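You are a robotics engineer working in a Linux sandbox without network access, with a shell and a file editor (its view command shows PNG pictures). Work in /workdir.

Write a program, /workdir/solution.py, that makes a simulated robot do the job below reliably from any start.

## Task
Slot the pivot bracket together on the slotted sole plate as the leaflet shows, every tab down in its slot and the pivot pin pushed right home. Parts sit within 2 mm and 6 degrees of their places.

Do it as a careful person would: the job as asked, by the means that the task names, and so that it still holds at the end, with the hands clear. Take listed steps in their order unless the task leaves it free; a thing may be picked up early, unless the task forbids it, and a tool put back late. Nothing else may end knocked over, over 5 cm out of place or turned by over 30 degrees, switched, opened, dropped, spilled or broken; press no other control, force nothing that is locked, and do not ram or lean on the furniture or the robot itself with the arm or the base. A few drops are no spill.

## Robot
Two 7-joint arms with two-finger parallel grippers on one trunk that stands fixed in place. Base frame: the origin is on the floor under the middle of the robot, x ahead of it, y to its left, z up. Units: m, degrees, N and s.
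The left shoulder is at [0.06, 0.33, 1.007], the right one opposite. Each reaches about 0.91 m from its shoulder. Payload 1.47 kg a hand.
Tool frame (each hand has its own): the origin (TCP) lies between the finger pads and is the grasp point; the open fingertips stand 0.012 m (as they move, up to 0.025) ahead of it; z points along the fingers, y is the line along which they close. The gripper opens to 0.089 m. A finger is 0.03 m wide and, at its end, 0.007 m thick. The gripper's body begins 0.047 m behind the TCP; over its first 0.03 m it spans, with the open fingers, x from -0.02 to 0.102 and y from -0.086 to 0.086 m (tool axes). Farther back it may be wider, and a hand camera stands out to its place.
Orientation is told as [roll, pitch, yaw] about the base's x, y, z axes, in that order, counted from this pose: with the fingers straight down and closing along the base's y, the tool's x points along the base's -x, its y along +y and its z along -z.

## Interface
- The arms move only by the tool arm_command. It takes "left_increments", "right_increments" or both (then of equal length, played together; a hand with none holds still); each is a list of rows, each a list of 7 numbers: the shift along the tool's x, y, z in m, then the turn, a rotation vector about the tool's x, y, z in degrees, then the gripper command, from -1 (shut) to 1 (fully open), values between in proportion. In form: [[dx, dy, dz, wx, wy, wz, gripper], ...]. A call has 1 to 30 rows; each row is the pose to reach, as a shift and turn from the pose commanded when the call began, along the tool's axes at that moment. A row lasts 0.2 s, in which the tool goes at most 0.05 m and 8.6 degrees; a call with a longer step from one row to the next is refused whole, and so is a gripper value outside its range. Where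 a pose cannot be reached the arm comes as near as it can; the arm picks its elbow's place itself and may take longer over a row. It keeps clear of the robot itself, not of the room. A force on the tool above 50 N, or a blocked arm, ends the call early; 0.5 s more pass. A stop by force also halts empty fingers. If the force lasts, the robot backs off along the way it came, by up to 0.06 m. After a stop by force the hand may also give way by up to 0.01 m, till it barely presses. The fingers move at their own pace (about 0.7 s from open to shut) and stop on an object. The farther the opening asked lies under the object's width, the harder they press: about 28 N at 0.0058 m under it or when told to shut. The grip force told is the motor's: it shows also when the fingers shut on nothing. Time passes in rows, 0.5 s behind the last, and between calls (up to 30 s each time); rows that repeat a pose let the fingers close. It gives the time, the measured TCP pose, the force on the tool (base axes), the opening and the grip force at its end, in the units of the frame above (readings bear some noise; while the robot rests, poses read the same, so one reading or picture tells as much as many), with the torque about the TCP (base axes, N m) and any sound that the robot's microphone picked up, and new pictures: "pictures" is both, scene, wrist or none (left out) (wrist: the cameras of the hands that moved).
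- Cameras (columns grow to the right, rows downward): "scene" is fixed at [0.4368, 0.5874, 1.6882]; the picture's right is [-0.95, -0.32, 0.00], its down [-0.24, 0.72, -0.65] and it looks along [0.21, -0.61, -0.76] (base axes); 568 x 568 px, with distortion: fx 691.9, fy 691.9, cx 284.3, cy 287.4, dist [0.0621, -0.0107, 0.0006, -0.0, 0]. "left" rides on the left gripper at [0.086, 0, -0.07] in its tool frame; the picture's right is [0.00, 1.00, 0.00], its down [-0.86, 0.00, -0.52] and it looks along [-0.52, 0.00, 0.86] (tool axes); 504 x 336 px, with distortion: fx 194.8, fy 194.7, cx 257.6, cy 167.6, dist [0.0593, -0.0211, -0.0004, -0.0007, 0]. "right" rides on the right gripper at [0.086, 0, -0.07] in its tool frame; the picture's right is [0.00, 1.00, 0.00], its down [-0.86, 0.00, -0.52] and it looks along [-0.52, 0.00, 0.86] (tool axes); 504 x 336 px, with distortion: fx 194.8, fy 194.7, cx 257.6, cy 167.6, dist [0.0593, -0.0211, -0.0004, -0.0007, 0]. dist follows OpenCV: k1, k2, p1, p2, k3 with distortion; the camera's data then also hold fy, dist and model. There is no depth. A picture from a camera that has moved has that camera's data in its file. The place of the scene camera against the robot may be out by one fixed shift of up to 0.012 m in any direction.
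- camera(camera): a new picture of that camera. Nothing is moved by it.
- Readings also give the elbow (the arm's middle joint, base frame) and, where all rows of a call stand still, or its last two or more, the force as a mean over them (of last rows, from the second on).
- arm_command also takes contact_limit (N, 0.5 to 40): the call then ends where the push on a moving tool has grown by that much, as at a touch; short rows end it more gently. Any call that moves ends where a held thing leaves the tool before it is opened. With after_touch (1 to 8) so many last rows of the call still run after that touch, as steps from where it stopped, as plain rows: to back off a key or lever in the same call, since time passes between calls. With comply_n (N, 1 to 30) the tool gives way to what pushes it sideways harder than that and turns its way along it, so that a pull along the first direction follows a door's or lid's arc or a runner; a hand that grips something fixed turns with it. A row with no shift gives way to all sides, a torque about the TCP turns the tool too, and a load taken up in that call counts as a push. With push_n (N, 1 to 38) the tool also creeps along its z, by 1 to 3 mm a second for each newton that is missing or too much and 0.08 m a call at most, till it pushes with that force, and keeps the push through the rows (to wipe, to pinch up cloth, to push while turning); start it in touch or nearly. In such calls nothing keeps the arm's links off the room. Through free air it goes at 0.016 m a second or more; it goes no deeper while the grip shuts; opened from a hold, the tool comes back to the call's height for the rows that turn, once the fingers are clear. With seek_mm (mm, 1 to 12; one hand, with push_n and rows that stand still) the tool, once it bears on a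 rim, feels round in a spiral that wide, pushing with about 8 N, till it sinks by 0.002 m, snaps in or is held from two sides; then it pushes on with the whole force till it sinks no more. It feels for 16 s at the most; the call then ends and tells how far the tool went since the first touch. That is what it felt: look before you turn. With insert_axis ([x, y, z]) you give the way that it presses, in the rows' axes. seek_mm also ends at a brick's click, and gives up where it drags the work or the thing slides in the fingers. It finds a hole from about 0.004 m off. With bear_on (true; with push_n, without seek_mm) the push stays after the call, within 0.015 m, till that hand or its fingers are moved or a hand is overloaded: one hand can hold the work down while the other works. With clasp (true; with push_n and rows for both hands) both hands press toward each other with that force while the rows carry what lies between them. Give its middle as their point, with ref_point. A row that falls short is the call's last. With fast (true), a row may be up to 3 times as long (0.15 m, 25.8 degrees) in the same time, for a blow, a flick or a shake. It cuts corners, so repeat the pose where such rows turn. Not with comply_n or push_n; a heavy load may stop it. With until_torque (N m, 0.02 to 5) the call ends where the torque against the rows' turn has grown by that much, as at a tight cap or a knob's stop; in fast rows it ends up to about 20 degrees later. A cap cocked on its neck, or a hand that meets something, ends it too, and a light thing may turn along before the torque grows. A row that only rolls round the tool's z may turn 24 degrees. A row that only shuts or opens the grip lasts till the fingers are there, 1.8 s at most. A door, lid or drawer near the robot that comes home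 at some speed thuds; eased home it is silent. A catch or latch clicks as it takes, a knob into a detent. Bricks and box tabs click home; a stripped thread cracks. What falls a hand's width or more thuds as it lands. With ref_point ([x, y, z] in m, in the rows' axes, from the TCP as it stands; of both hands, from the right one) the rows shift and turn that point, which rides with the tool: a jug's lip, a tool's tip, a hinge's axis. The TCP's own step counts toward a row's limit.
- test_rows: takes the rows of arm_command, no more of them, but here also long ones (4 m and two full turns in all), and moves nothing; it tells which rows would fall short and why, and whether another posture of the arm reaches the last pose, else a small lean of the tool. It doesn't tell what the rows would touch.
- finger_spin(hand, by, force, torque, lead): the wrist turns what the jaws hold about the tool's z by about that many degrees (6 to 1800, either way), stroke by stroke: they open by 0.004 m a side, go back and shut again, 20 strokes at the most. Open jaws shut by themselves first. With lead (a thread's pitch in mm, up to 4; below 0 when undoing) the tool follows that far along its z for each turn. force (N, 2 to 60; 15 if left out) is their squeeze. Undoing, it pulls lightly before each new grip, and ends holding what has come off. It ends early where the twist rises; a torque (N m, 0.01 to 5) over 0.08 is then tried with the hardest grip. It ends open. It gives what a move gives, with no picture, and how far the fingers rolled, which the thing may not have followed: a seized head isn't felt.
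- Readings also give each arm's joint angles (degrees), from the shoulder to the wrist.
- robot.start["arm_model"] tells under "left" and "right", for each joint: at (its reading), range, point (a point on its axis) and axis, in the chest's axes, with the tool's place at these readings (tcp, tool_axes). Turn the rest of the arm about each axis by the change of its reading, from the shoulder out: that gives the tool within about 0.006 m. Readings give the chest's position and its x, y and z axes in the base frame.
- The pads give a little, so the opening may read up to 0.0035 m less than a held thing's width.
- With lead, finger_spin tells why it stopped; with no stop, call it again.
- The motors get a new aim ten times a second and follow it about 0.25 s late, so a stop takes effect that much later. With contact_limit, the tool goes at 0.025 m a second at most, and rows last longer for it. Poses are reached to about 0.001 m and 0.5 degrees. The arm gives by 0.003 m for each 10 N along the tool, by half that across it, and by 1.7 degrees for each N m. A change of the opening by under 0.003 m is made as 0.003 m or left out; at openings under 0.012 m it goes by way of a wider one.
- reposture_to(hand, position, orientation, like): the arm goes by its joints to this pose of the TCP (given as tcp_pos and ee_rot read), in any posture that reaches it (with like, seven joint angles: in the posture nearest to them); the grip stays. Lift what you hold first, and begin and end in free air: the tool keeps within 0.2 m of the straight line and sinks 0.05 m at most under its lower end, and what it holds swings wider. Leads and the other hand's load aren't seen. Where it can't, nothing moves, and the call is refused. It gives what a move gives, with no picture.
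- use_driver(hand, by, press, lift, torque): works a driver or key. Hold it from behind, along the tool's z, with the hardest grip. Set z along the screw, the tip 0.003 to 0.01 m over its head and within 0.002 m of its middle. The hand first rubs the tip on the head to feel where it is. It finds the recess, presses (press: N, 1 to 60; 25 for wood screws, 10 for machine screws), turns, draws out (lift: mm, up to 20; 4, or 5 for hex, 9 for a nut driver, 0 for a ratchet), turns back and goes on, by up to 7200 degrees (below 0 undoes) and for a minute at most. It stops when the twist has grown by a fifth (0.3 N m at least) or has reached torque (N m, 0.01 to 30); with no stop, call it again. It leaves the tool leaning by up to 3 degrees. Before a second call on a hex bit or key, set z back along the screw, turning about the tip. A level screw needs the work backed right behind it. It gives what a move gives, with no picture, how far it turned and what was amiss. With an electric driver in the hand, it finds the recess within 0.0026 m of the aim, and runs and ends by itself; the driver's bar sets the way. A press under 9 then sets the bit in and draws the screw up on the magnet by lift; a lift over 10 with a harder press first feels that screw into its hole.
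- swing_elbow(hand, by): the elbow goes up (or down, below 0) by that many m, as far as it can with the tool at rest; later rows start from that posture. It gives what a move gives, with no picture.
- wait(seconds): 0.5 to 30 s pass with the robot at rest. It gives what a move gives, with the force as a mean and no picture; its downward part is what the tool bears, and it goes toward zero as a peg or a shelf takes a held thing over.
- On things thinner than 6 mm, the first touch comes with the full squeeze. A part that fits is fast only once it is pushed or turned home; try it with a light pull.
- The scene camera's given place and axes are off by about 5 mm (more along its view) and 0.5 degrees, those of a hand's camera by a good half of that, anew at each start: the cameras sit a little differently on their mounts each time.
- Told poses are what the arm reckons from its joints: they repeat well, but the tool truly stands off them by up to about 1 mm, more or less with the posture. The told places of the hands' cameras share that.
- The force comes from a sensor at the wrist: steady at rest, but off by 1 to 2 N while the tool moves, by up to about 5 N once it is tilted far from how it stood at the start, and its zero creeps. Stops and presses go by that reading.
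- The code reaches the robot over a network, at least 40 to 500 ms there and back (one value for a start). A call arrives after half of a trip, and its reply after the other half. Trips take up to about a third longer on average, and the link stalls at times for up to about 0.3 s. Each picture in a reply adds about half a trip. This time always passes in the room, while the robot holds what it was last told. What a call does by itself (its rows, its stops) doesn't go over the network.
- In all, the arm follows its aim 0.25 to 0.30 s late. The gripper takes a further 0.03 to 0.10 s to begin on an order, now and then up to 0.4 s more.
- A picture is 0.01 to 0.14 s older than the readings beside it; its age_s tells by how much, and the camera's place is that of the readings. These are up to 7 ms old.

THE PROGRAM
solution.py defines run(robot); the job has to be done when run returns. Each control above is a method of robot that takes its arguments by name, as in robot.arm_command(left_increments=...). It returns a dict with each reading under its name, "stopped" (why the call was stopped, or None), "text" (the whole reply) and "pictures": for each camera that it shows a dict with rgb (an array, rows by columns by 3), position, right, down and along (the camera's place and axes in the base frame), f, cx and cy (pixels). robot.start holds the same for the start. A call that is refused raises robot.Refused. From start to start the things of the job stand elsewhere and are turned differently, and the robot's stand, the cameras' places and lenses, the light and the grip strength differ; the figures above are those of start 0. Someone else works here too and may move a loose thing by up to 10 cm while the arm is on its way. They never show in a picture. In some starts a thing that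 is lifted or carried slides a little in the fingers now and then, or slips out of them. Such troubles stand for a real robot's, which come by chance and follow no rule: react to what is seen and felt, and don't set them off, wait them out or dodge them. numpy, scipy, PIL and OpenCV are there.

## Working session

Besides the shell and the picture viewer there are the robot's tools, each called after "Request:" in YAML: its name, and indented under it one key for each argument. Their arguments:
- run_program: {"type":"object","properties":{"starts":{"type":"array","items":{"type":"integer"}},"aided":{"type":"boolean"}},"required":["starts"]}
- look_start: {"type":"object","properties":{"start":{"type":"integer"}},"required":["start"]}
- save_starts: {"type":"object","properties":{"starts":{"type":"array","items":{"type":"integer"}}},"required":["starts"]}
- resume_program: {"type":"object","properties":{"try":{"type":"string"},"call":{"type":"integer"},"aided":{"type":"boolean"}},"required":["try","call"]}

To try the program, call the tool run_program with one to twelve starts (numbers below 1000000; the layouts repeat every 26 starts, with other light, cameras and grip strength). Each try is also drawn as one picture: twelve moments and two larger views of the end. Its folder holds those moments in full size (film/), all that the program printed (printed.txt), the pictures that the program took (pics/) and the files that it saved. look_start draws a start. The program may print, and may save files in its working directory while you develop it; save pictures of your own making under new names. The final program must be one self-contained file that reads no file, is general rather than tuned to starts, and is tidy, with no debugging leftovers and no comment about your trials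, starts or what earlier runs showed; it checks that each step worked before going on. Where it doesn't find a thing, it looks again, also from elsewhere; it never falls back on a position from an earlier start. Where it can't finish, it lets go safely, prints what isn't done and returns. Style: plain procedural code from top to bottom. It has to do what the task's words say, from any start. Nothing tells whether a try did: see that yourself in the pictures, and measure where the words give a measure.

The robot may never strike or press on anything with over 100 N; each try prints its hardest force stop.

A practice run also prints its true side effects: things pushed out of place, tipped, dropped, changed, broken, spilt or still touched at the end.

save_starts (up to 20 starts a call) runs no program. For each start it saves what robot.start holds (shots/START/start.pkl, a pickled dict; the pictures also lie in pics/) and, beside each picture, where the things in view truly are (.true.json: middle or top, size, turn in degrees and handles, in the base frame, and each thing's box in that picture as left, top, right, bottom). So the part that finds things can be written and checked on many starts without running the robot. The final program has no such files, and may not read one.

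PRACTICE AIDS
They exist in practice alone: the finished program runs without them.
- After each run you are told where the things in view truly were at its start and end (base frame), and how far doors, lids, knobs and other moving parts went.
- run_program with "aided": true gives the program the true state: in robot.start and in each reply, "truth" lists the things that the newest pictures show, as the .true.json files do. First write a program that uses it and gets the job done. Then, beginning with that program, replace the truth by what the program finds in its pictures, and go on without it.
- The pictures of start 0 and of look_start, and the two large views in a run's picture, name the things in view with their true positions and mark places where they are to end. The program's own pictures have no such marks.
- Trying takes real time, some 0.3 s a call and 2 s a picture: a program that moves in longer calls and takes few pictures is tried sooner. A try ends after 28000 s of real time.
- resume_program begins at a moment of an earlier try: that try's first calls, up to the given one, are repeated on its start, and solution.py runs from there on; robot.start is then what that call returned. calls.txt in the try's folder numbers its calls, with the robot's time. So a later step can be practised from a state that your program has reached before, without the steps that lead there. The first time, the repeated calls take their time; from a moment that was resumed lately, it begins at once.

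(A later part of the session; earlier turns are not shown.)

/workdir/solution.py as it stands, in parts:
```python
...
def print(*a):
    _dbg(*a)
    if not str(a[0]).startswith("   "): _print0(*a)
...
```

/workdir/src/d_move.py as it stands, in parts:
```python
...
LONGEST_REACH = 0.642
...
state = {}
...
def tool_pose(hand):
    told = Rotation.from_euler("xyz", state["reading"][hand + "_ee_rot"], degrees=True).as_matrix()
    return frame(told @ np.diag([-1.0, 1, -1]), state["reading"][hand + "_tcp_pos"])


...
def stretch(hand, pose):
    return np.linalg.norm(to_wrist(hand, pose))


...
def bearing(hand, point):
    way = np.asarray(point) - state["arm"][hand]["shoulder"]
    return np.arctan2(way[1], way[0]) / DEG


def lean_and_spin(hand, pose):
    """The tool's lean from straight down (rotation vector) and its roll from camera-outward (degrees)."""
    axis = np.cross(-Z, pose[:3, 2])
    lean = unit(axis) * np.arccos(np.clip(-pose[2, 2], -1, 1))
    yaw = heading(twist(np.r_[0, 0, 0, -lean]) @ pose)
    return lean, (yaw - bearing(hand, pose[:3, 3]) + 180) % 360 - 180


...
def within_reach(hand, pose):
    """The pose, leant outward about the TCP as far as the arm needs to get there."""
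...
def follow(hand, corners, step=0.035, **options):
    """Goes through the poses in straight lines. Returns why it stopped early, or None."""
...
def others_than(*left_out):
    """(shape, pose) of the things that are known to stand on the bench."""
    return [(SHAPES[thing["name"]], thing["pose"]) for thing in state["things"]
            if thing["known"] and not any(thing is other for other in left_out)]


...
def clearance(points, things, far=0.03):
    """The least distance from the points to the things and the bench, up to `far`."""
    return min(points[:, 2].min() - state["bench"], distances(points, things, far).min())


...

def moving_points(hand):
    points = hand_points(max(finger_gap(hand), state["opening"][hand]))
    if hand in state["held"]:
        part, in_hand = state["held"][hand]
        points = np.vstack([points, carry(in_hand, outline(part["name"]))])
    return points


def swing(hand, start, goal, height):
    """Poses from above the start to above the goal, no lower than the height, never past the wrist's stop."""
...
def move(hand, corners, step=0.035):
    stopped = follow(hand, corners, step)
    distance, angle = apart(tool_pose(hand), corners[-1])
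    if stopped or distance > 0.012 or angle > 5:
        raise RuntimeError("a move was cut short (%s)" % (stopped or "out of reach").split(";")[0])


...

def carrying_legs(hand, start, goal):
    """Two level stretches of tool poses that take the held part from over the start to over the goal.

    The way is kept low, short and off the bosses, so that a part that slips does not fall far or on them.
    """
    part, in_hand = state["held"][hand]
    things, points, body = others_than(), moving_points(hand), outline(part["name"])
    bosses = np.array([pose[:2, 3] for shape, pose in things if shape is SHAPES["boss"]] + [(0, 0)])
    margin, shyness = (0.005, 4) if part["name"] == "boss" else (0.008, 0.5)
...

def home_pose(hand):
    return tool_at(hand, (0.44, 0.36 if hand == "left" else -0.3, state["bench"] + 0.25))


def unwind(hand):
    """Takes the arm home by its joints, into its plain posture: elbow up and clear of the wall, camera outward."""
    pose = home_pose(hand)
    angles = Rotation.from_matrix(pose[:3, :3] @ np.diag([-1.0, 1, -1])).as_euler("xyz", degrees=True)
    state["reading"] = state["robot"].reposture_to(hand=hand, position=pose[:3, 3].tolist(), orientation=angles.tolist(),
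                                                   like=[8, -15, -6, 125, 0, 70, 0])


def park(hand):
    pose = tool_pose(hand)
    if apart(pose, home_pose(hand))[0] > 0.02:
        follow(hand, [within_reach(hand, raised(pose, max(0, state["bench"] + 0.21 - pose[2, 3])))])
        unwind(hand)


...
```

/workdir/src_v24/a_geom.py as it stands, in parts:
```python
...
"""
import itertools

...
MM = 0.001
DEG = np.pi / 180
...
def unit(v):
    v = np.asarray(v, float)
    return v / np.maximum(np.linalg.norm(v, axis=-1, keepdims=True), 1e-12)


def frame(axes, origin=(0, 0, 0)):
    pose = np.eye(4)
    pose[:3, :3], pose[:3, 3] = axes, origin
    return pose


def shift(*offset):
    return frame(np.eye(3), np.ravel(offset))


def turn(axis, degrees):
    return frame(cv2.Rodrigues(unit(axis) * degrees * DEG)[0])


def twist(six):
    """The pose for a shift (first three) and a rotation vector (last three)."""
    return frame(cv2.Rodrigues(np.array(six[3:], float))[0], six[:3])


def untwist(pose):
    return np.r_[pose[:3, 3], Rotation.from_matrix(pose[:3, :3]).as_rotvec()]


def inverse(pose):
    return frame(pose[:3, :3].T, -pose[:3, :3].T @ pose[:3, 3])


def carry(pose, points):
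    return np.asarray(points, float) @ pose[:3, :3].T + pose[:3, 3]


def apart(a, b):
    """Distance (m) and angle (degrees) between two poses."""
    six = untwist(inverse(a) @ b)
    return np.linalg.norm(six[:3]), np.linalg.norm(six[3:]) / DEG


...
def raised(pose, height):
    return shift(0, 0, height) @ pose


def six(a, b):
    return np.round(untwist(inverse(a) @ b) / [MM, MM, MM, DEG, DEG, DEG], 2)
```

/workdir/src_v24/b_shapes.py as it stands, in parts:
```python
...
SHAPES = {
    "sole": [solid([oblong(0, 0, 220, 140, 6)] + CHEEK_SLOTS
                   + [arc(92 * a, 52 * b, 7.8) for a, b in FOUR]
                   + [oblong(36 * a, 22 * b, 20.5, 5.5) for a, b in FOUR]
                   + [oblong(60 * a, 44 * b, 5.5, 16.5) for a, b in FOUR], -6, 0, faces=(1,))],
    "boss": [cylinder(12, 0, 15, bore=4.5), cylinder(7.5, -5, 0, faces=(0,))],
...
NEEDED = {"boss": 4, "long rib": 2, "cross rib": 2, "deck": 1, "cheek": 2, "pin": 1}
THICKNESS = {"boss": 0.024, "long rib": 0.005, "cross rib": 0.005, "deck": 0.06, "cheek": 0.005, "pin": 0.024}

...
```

```bash
cd /workdir; for r in runs/02[234]_*; do n=$(grep -c TROUBLE $r/log.txt); echo "== $r $n"; grep -B4 "TROUBLE.*cut short" $r/log.txt | grep -v "feel\|look #" | cut -c1-260 | head -12; done | head -90
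```

```text
== runs/022_start3 5
       132.5 l n2 [0.568 0.056 0.772] e[-0.2  0.2 -0.3] a0.1 F[-0.7, -0.1, 0.3] T[0.04, -0.09, 0.01] w23.9 q7 1 el0.24 s0.501  
       133.6 l n2 [0.568 0.056 0.784] e[-0.1 -0.6  0.5] a0.1 F[-0.8, -0.5, -0.7] T[0.08, -0.12, 0.01] w23.9 q7 1 el0.24 s0.502  
       136.0 l n14 [0.54  0.189 0.784] e[ 10.9 -52.2  29.6] a6.3 F[-0.7, -0.5, 0.0] T[0.06, -0.09, 0.0] w0.0 q7 1 el0.28 s0.425  stopped in row 9 (left hand): the held thing left the tool; the commanded pose is now the measured one
         >> stopped in row 9 (left hand) the held thing left the tool; the commanded pose is now the measured one
TROUBLE 136.0 a move was cut short (stopped in row 9 (left hand): the held thing left the tool)
== runs/022_start5 3
       219.5 l n2 [0.808 0.134 0.788] e[ 0.3 -0.2  0.6] a0.1 F[0.2, -0.3, -0.5] T[0.04, 0.02, 0.02] w24.0 q7 0 el0.26 s0.618  
       222.3 l n20 [0.628 0.12  0.789] e[72.6  5.6 44.1] a15.5 F[0.3, -0.3, 0.1] T[0.02, 0.04, 0.0] w0.0 q7 -21 el0.30 s0.463  stopped in row 12 (left hand): the held thing left the tool; the commanded pose is now the measured one
         >> heard thud, thud
         >> stopped in row 12 (left hand) the held thing left the tool; the commanded pose is now the measured one
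TROUBLE 222.3 boss a move was cut short (stopped in row 12 (left hand): the held thing left the tool)
== runs/023_start3 0
== runs/023_start5 3
       332.8 l n3 [0.71  0.247 0.818] e[-0.4  0.2  0.1] a0.0 F[0.1, -0.2, -2.5] T[0.03, 0.01, 0.01] w4.8 q7 -90 el0.32 s0.577  
       335.0 l n8 [0.701 0.132 0.819] e[0.5 0.1 0.1] a0.2 F[0.2, -0.4, -2.5] T[0.06, 0.02, 0.0] w4.8 q7 -82 el0.28 s0.588  
       337.3 l n8 [0.692 0.017 0.819] e[-0.8 -0.4  1.1] a0.2 F[0.0, -0.6, 1.6] T[0.03, 0.01, 0.0] w0.0 q7 -75 el0.23 s0.619  stopped in row 8 (left hand): the held thing left the tool; the commanded pose is now the measured one
         >> stopped in row 8 (left hand) the held thing left the tool; the commanded pose is now the measured one
TROUBLE 337.3 a move was cut short (stopped in row 8 (left hand): the held thing left the tool)
== runs/024_start0 1
       575.5 r n2 [ 0.67  -0.291  0.771] e[-0.1  0.   0.1] a0.1 F[0.4, -0.1, -0.4] T[-0.03, -0.04, 0.03] w59.5 q7 -91 el-0.33 s0.534  
   carry rise 41 end 18 len 280 of 273 2
       578.6 r n7 [ 0.67  -0.291  0.824] e[ 0.4 -0.2 -8.9] a0.3 F[-0.3, -0.5, -0.4] T[0.08, -0.03, 0.0] w12.7 q7 -90 el-0.33 s0.538  stopped in row 6 (right hand): the held thing left the tool; the commanded pose is now the measured one
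         >> stopped in row 6 (right hand) the held thing left the tool; the commanded pose is now the measured one
TROUBLE 578.6 a move was cut short (stopped in row 6 (right hand): the held thing left the tool)
== runs/024_start1 3
   carry rise 0 end 0 len 138 of 138 2
       236.3 l n3 [0.543 0.039 0.785] e[ 0.2 -0.1  0.3] a0.0 F[0.2, 0.4, -0.4] T[-0.07, 0.03, -0.01] w23.7 q7 5 el0.24 s0.466  
       237.9 l n5 [0.61  0.021 0.785] e[-6.9  2.   0.2] a0.3 F[0.5, 0.4, 0.8] T[-0.04, 0.09, 0.0] w0.0 q7 4 el0.23 s0.533  stopped in row 5 (left hand): the held thing left the tool; the commanded pose is now the measured one
         >> stopped in row 5 (left hand) the held thing left the tool; the commanded pose is now the measured one
TROUBLE 237.9 a move was cut short (stopped in row 5 (left hand): the held thing left the tool)
== runs/024_start10 2
== runs/024_start11 1
== runs/024_start12 1
== runs/024_start13 2
   carry rise 31 end 6 len 401 of 322 2
       648.1 r n7 [ 0.765 -0.333  0.894] e[-0.3 -0.4 -0.7] a0.0 F[-0.8, -0.3, -1.7] T[0.06, -0.12, 0.0] w4.7 q7 87 el-0.33 s0.644  
       651.6 r n13 [ 0.591 -0.234  0.894] e[ 0.6  0.  -0.5] a0.8 F[-0.6, -0.5, -0.2] T[0.07, -0.09, 0.01] w0.0 q7 63 el-0.30 s0.483  stopped in row 13 (right hand): the held thing left the tool; the commanded pose is now the measured one
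         >> stopped in row 13 (right hand) the held thing left the tool; the commanded pose is now the measured one
TROUBLE 651.6 a move was cut short (stopped in row 13 (right hand): the held thing left the tool)
== runs/024_start14 0
== runs/024_start15 4
       271.8 r n8 [ 0.449 -0.232  0.788] e[ 6.7 40.5 23.7] a32.0 F[0.2, -0.3, 0.2] T[0.03, 0.04, -0.01] w88.7 q7 95 el-0.45 s0.202  stopped in row 3 (right hand): the arm was blocked (forearm on something outside); the commanded pose is now the measured one
         >> the right forearm leant on something, up to 56 N 
         >> stopped in row 3 (right hand) the arm was blocked (forearm on something outside); the commanded pose is now the measured one
TROUBLE 271.8 a move was cut short (stopped in row 3 (right hand): the arm was blocked (forearm on something outside))
--
         >> the right forearm leant on something, up to 11 N 
       273.8 r n5 [ 0.456 -0.192  0.871] e[  0.    2.1 -54.5] a0.3 F[0.2, -0.6, 0.0] T[0.06, 0.04, 0.03] w88.7 q7 94 el-0.45 s0.247  stopped in row 2 (right hand): the arm was blocked (forearm on something outside); the commanded pose is now the measured one
         >> the right forearm leant on something, up to 13 N 
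         >> stopped in row 2 (right hand) the arm was blocked (forearm on something outside); the commanded pose is now the measured one
TROUBLE 273.8 a move was cut short (stopped in row 2 (right hand): the arm was blocked (forearm on something outside))
--
         >> the right forearm leant on something, up to 11 N 
== runs/024_start4 0
== runs/024_start6 1
== runs/024_start7 4
   == pin right [ 0.584 -0.262  0.763] tilt 0 to [0.655 0.007 0.821]
       709.5 r n17 [ 0.44  -0.3    0.989] e[16.2 27.2 -9.4] a2.0 F[0.7, -0.3, -0.2] T[0.03, 0.09, -0.01] w88.8 q7 10 el-0.38 s0.382  stopped in row 17 (right hand): the arm was blocked; the commanded pose is now the measured one
         >> the right forearm leant on something, up to 24 N 
         >> stopped in row 17 (right hand) the arm was blocked; the commanded pose is now the measured one
TROUBLE 709.5 a move was cut short (stopped in row 17 (right hand): the arm was blocked)
       711.4 r n4 [ 0.44  -0.3    0.989] e[ 12.1  23.3 -10.3] a1.9 F[1.0, -0.2, -0.1] T[0.03, 0.13, -0.01] w88.8 q7 9 el-0.37 s0.382  stopped in row 3 (right hand): the arm was blocked (forearm on something outside); the commanded pose is now the measured one
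         >> the right forearm leant on something, up to 39 N 
         >> stopped in row 3 (right hand) the arm was blocked (forearm on something outside); the commanded pose is now the measured one
TROUBLE 711.4 a move was cut short (stopped in row 3 (right hand): the arm was blocked (forearm on something outside))
       712.5 r n3 [ 0.44  -0.3    0.989] e[ 5.3  8.9 -4.5] a0.9 F[0.7, -0.2, 0.1] T[0.03, 0.1, -0.01] w88.8 q7 8 el-0.38 s0.382  stopped in row 3 (right hand): the arm was blocked; the commanded pose is now the measured one
         >> the right forearm leant on something, up to 35 N 
         >> stopped in row 3 (right hand) the arm was blocked; the commanded pose is now the measured one
== runs/024_start9 1
```

```bash
cd /workdir; python3 - <<'EOF'
import re
def sub(path, old, new, count=1):
    s=open(path).read()
    assert old in s, (path, old[:60])
    open(path,'w').write(s.replace(old,new,count))
def cut(path, start, end, new):
    s=open(path).read(); a=s.index(start); b=s.index(end,a) if end else len(s)
    open(path,'w').write(s[:a]+new+s[b:])
open('ed.py','w').write('''def sub(path, old, new, count=1):
    path='/workdir/src/'+path; s=open(path).read()
    assert old in s, (path, old[:60])
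    open(path,'w').write(s.replace(old,new,count))
def cut(path, start, end, new):
    path='/workdir/src/'+path; s=open(path).read(); a=s.index(start); b=s.index(end,a+1) if end else len(s)
    open(path,'w').write(s[:a]+new+s[b:])
''')
EOF
cat > build.sh <<'EOF'
cd /workdir
if [ "$1" = final ]; then cat src/[a-y]_*.py | grep -v '# DBG$' > solution.py; else cat src/[a-z]_*.py > solution.py; fi
[ -n "$2" ] && cat "$2" >> solution.py
python3 -m pyflakes solution.py 2>/dev/null; python3 -c "import solution"
EOF
python3 - <<'EOF'
import sys; sys.path.insert(0,'/workdir')
from ed import *
cut('a_geom.py','\n\ndef six(a, b)',None,'\n')
cut('b_shapes.py','THICKNESS = ',None,'''# Each part's centre of mass in its own frame.
MIDDLES = {name: np.array(point) * MM for name, point in (
    ("sole", (0, 0, -3)), ("boss", (0, 0, 7.5)), ("long rib", (0, 0, 19)), ("cross rib", (0, 0, 18)),
    ("deck", (0, 0, 3)), ("cheek", (0, 0, 6)), ("pin", (-13, 0, 0)))}
# A boss comes to rest upright, on the edges of spigot and flange, on its side or upside down.
BOSS_TILTS = np.array([0, 42, 90, 180])


def outline(name):
    return np.vstack([body["points"] for body in SHAPES[name]])


def twins(name, pose):
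    """The poses in which the part is just the same."""
    return [pose @ turn(Z, yaw) for yaw in range(0, 360, {"boss": 15, "pin": 360}.get(name, 180))]


def resting(name, spot, attitude):
    """The pose of a part that is turned like the attitude and rests on this spot."""
    pose = frame(attitude[:3, :3]) @ shift(-MIDDLES[name])
    return shift(spot - carry(pose, outline(name))[:, 2].min() * Z) @ pose


def resting_boss(spot, yaw, tilt):
    """The pose of a boss that rests on this spot with its top tilted toward the yaw."""
    return resting("boss", spot, turn(Z, yaw) @ turn(Y, tilt))

''')
cut('d_move.py','def carrying_legs','def home_pose','''def level_legs(first, last, yaw, share, aside):
    """Poses of a part at height zero, along two straight legs that meet so far along and aside of the direct way."""
    tip = untwist(turn(Z, -yaw) @ frame(last[:3, :3] @ first[:3, :3].T))
    a, b = first[:3, 3] * [1, 1, 0], last[:3, 3] * [1, 1, 0]
    via = a + share * (b - a) + aside * unit(np.cross(Z, b - a))
    legs = []
    for begin, end, since, until in ((a, via, 0, share), (via, b, share, 1)):
        degrees = (until - since) * np.hypot(yaw, np.linalg.norm(tip) / DEG)
        count = int(max(np.linalg.norm(end - begin) / 0.008, degrees / 3)) + 2
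        legs.append([shift(point) @ turn(Z, yaw * done) @ twist(tip * done) @ frame(first[:3, :3])
                     for point, done in zip(np.linspace(begin, end, count), np.linspace(since, until, count))])
    return legs


def carrying_legs(hand, start, goal):
    """Two level stretches of tool poses that take the held part from over the start to over the goal.

    The way is kept low, short, off the bosses and back from the bench's edge, in case the part is lost on it.
    """
    part, in_hand = state["held"][hand]
    things, points, body = others_than(), moving_points(hand), outline(part["name"])
    bosses = np.array([pose[:2, 3] for shape, pose in things if shape is SHAPES["boss"]] + [(0, 0)])
    margin, shyness = (0.005, 4) if part["name"] == "boss" else (0.008, 0.5)
    first, last = start @ in_hand, goal @ in_hand
    yaw = np.diff([bearing(hand, tool[:3, 3]) + lean_and_spin(hand, tool)[1] for tool in (start, goal)])[0]
    lowest, queue = min(first[2, 3], last[2, 3]), []
    for share, aside in itertools.product((0.15, 0.4, 0.6, 0.85), (0, 0.025, -0.025, 0.05, -0.05, 0.08, -0.08, 0.12, -0.12)):
        legs, risks = level_legs(first, last, yaw, share, aside), []
        for leg in legs:
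            gaps = np.array([np.linalg.norm(carry(pose, body[::5])[:, None, :2] - bosses, axis=2).min() for pose in leg])
            brink = np.maximum(0, 0.64 - np.array([pose[0, 3] for pose in leg])) / 0.05
            risks.append(0.015 + apart(leg[0], leg[-1])[0] * np.mean(1 + shyness * (gaps < 0.024) + brink))
        queue.append((0.025 * sum(risks), len(queue), legs, risks, np.zeros(2), 0))
    heapq.heapify(queue)
    while queue:
        cost, index, legs, risks, rises, cleared = heapq.heappop(queue)
        tools = [[raised(pose, lowest + rise) @ inverse(in_hand) for pose in leg] for leg, rise in zip(legs, rises)]
        while cleared < 2 and all(stretch(hand, tool) < LONGEST_REACH + 0.003
                                  and clearance(carry(tool, points), things, 0.012) > margin
                                  for offset in (0, 2, 1, 3) for tool in tools[cleared][::1 - 2 * cleared][offset::4]):
            cleared += 1
        if cleared == 2:
            return tools
        rises[cleared] += 0.006
        if rises[cleared] < abs(last[2, 3] - first[2, 3]) + 0.12:
            heapq.heappush(queue, (cost + 0.006 * risks[cleared], index, legs, risks, rises, cleared))
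    return [swing(hand, start, goal, max(start[2, 3], goal[2, 3]) + 0.08)]


def carry_to(hand, goal, lift):
    """Lifts the held part by so much and brings the tool to the goal."""
    corners = [within_reach(hand, raised(tool_pose(hand), lift))]
    legs = carrying_legs(hand, corners[0], goal)
    print("   carry heights", [round((l[0][2, 3] - corners[0][2, 3]) / MM) for l in legs], "goal %.0f" % ((goal - corners[0])[2, 3] / MM), "via", np.round(legs[0][-1][:2, 3], 3))  # DBG
    for leg in legs:
        move(hand, corners + leg[:1], step=0.01)
        move(hand, leg[2:-1:2] + leg[-1:], step=0.018)
        corners = []
    if apart(tool_pose(hand), goal)[0] > 0.002:
        move(hand, [goal], step=0.012)


''')
sub('a_geom.py','import itertools','import heapq\nimport itertools')
sub('d_move.py','''def park(hand):
    pose = tool_pose(hand)
    if apart(pose, home_pose(hand))[0] > 0.02:
        follow(hand, [within_reach(hand, raised(pose, max(0, state["bench"] + 0.21 - pose[2, 3])))])
        unwind(hand)
''','''def park(*hands):
    for hand in hands:
        pose = tool_pose(hand)
        if apart(pose, home_pose(hand))[0] > 0.02:
            follow(hand, [within_reach(hand, raised(pose, max(0, state["bench"] + 0.21 - pose[2, 3])))])
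            unwind(hand)
''')
sub('d_move.py','''def moving_points(hand):''','''def way_up(tool):
    """The steepest direction in the plane of the pads: the way the hand comes to a part and leaves it."""
    return unit(Z - tool[2, 1] * tool[:3, 1])


def backed_off(tool, distance):
    return shift(distance * way_up(tool)) @ tool


def moving_points(hand):''')
EOF
grep -n "make_way" src_v24/d_move.py; sed -n '/^def make_way/,/^$/p' src_v24/d_move.py; grep -h "still\|inspect" runs/024_start{1,10,6,9,11}/log.txt | awk '{print $2,$3,$4,$5}' | sort | uniq | awk '{a[$1]=a[$1]" "$2"/"$3"/"$4} END{for(k in a) print k, substr(a[k],1,600)}'
```

```text
273:def make_way(hand):
def make_way(hand):
    park(other_hand(hand))

boss  0.39/391/[ 0.66/159/[-0.39 0.67/387/[-0.26 0.68/158/[ 0.68/310/[ 0.69/157/[ 0.69/303/[-0.32 0.7/191/[-0.71 0.71/451/[ 0.72/471/[-0.42 0.72/91/[-0.27 0.73/325/[-0.07 0.74/202/[-0.15 0.74/236/[ 0.74/395/[ 0.75/197/[-0.77 0.75/268/[ 0.76/259/[-0.05 0.76/444/[-0.07 0.77/215/[-0.11 0.77/235/[-0.84 0.77/412/[-0.34 0.78/246/[-0.07 0.78/272/[ 0.78/394/[ 0.78/408/[-0.76 0.78/80/[-0.32 0.79/261/[ 0.79/285/[-0.43 0.8/267/[-0.03 0.8/392/[-0.09 0.8/433/[ 0.8/518/[ 0.81/183/[ 0.81/323/[ 0.82/232/[-0.8 0.82/260/[ 0.82/326/[-0.24 0.82/327/[-0.19 0.82/347/[-0.96 0.82/363/[-0.89 0.82/385/[-0.13 0.82/387/[-0.36
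[  0.538/-0.284/0.744] 0.554/-0.101/0.745] 0.564/-0.204/0.744] 0.572/-0.202/0.745]
cross  rib/0.68/651 rib/0.68/709 rib/0.69/532 rib/0.69/601 rib/0.69/654 rib/0.7/536 rib/0.7/774 rib/0.7/784 rib/0.7/809 rib/0.71/450 rib/0.71/503 rib/0.72/600 rib/0.76/551 rib/0.76/717 rib/0.77/719 rib/0.78/892 rib/0.78/898 rib/0.79/539 rib/0.79/633 rib/0.79/738 rib/0.8/450 rib/0.8/536 rib/0.81/738 rib/0.81/766 rib/0.81/770 rib/0.82/431 rib/0.83/517 rib/0.83/619 rib/0.84/699 rib/0.86/526
cheek  0.63/143/[-0.25 0.68/749/[-0.07 0.69/653/[-0.2 0.7/291/[ 0.7/715/[-0.18 0.72/289/[-0.36 0.72/408/[-0.06 0.74/364/[ 0.74/366/[-0.22 0.74/371/[ 0.75/288/[-0.21 0.76/203/[ 0.76/522/[-0.14 0.77/163/[ 0.77/410/[0.14 0.79/413/[ 0.8/210/[ 0.8/210/[-0.47 0.8/315/[-0.01 0.82/315/[-0.04 0.82/315/[-0.17 0.83/312/[ 0.83/315/[ 0.83/460/[-0.16 0.84/311/[-0.18 0.84/401/[-0.4 0.86/408/[ 0.88/317/[ 0.88/425/[ 0.9/398/[
long  rib/0.63/951 rib/0.64/741 rib/0.64/768 rib/0.64/841 rib/0.65/737 rib/0.66/699 rib/0.66/775 rib/0.67/1361 rib/0.67/859 rib/0.68/1233 rib/0.68/804 rib/0.68/833 rib/0.68/867 rib/0.69/768 rib/0.73/500 rib/0.78/765 rib/0.79/371 rib/0.79/743 rib/0.79/758 rib/0.79/810 rib/0.8/821 rib/0.81/781 rib/0.82/1275 rib/0.82/737 rib/0.82/772 rib/0.83/1121 rib/0.84/649 rib/0.84/738 rib/0.84/914 rib/0.84/956
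pin  0.36/252/[ 0.49/273/[-0.39 0.51/273/[-0.32 0.68/392/[-2.98 0.69/478/[ 0.71/471/[-0.08 0.71/480/[ 0.72/478/[ 0.73/478/[ 0.78/474/[
deck  0.65/1923/[ 0.66/1287/[-0.3 0.68/945/[ 0.7/1295/[-0.15 0.71/1296/[ 0.74/675/[ 0.77/1339/[-0.2 0.78/1342/[-0.07 0.79/1151/[ 0.79/1155/[-0.13 0.8/1339/[ 0.8/1339/[-0.11 0.81/1175/[ 0.83/1327/[-0.09 0.83/1909/[
[0.574  0.035/0.744]/3
[0.797  0.06/0.744]/2
```

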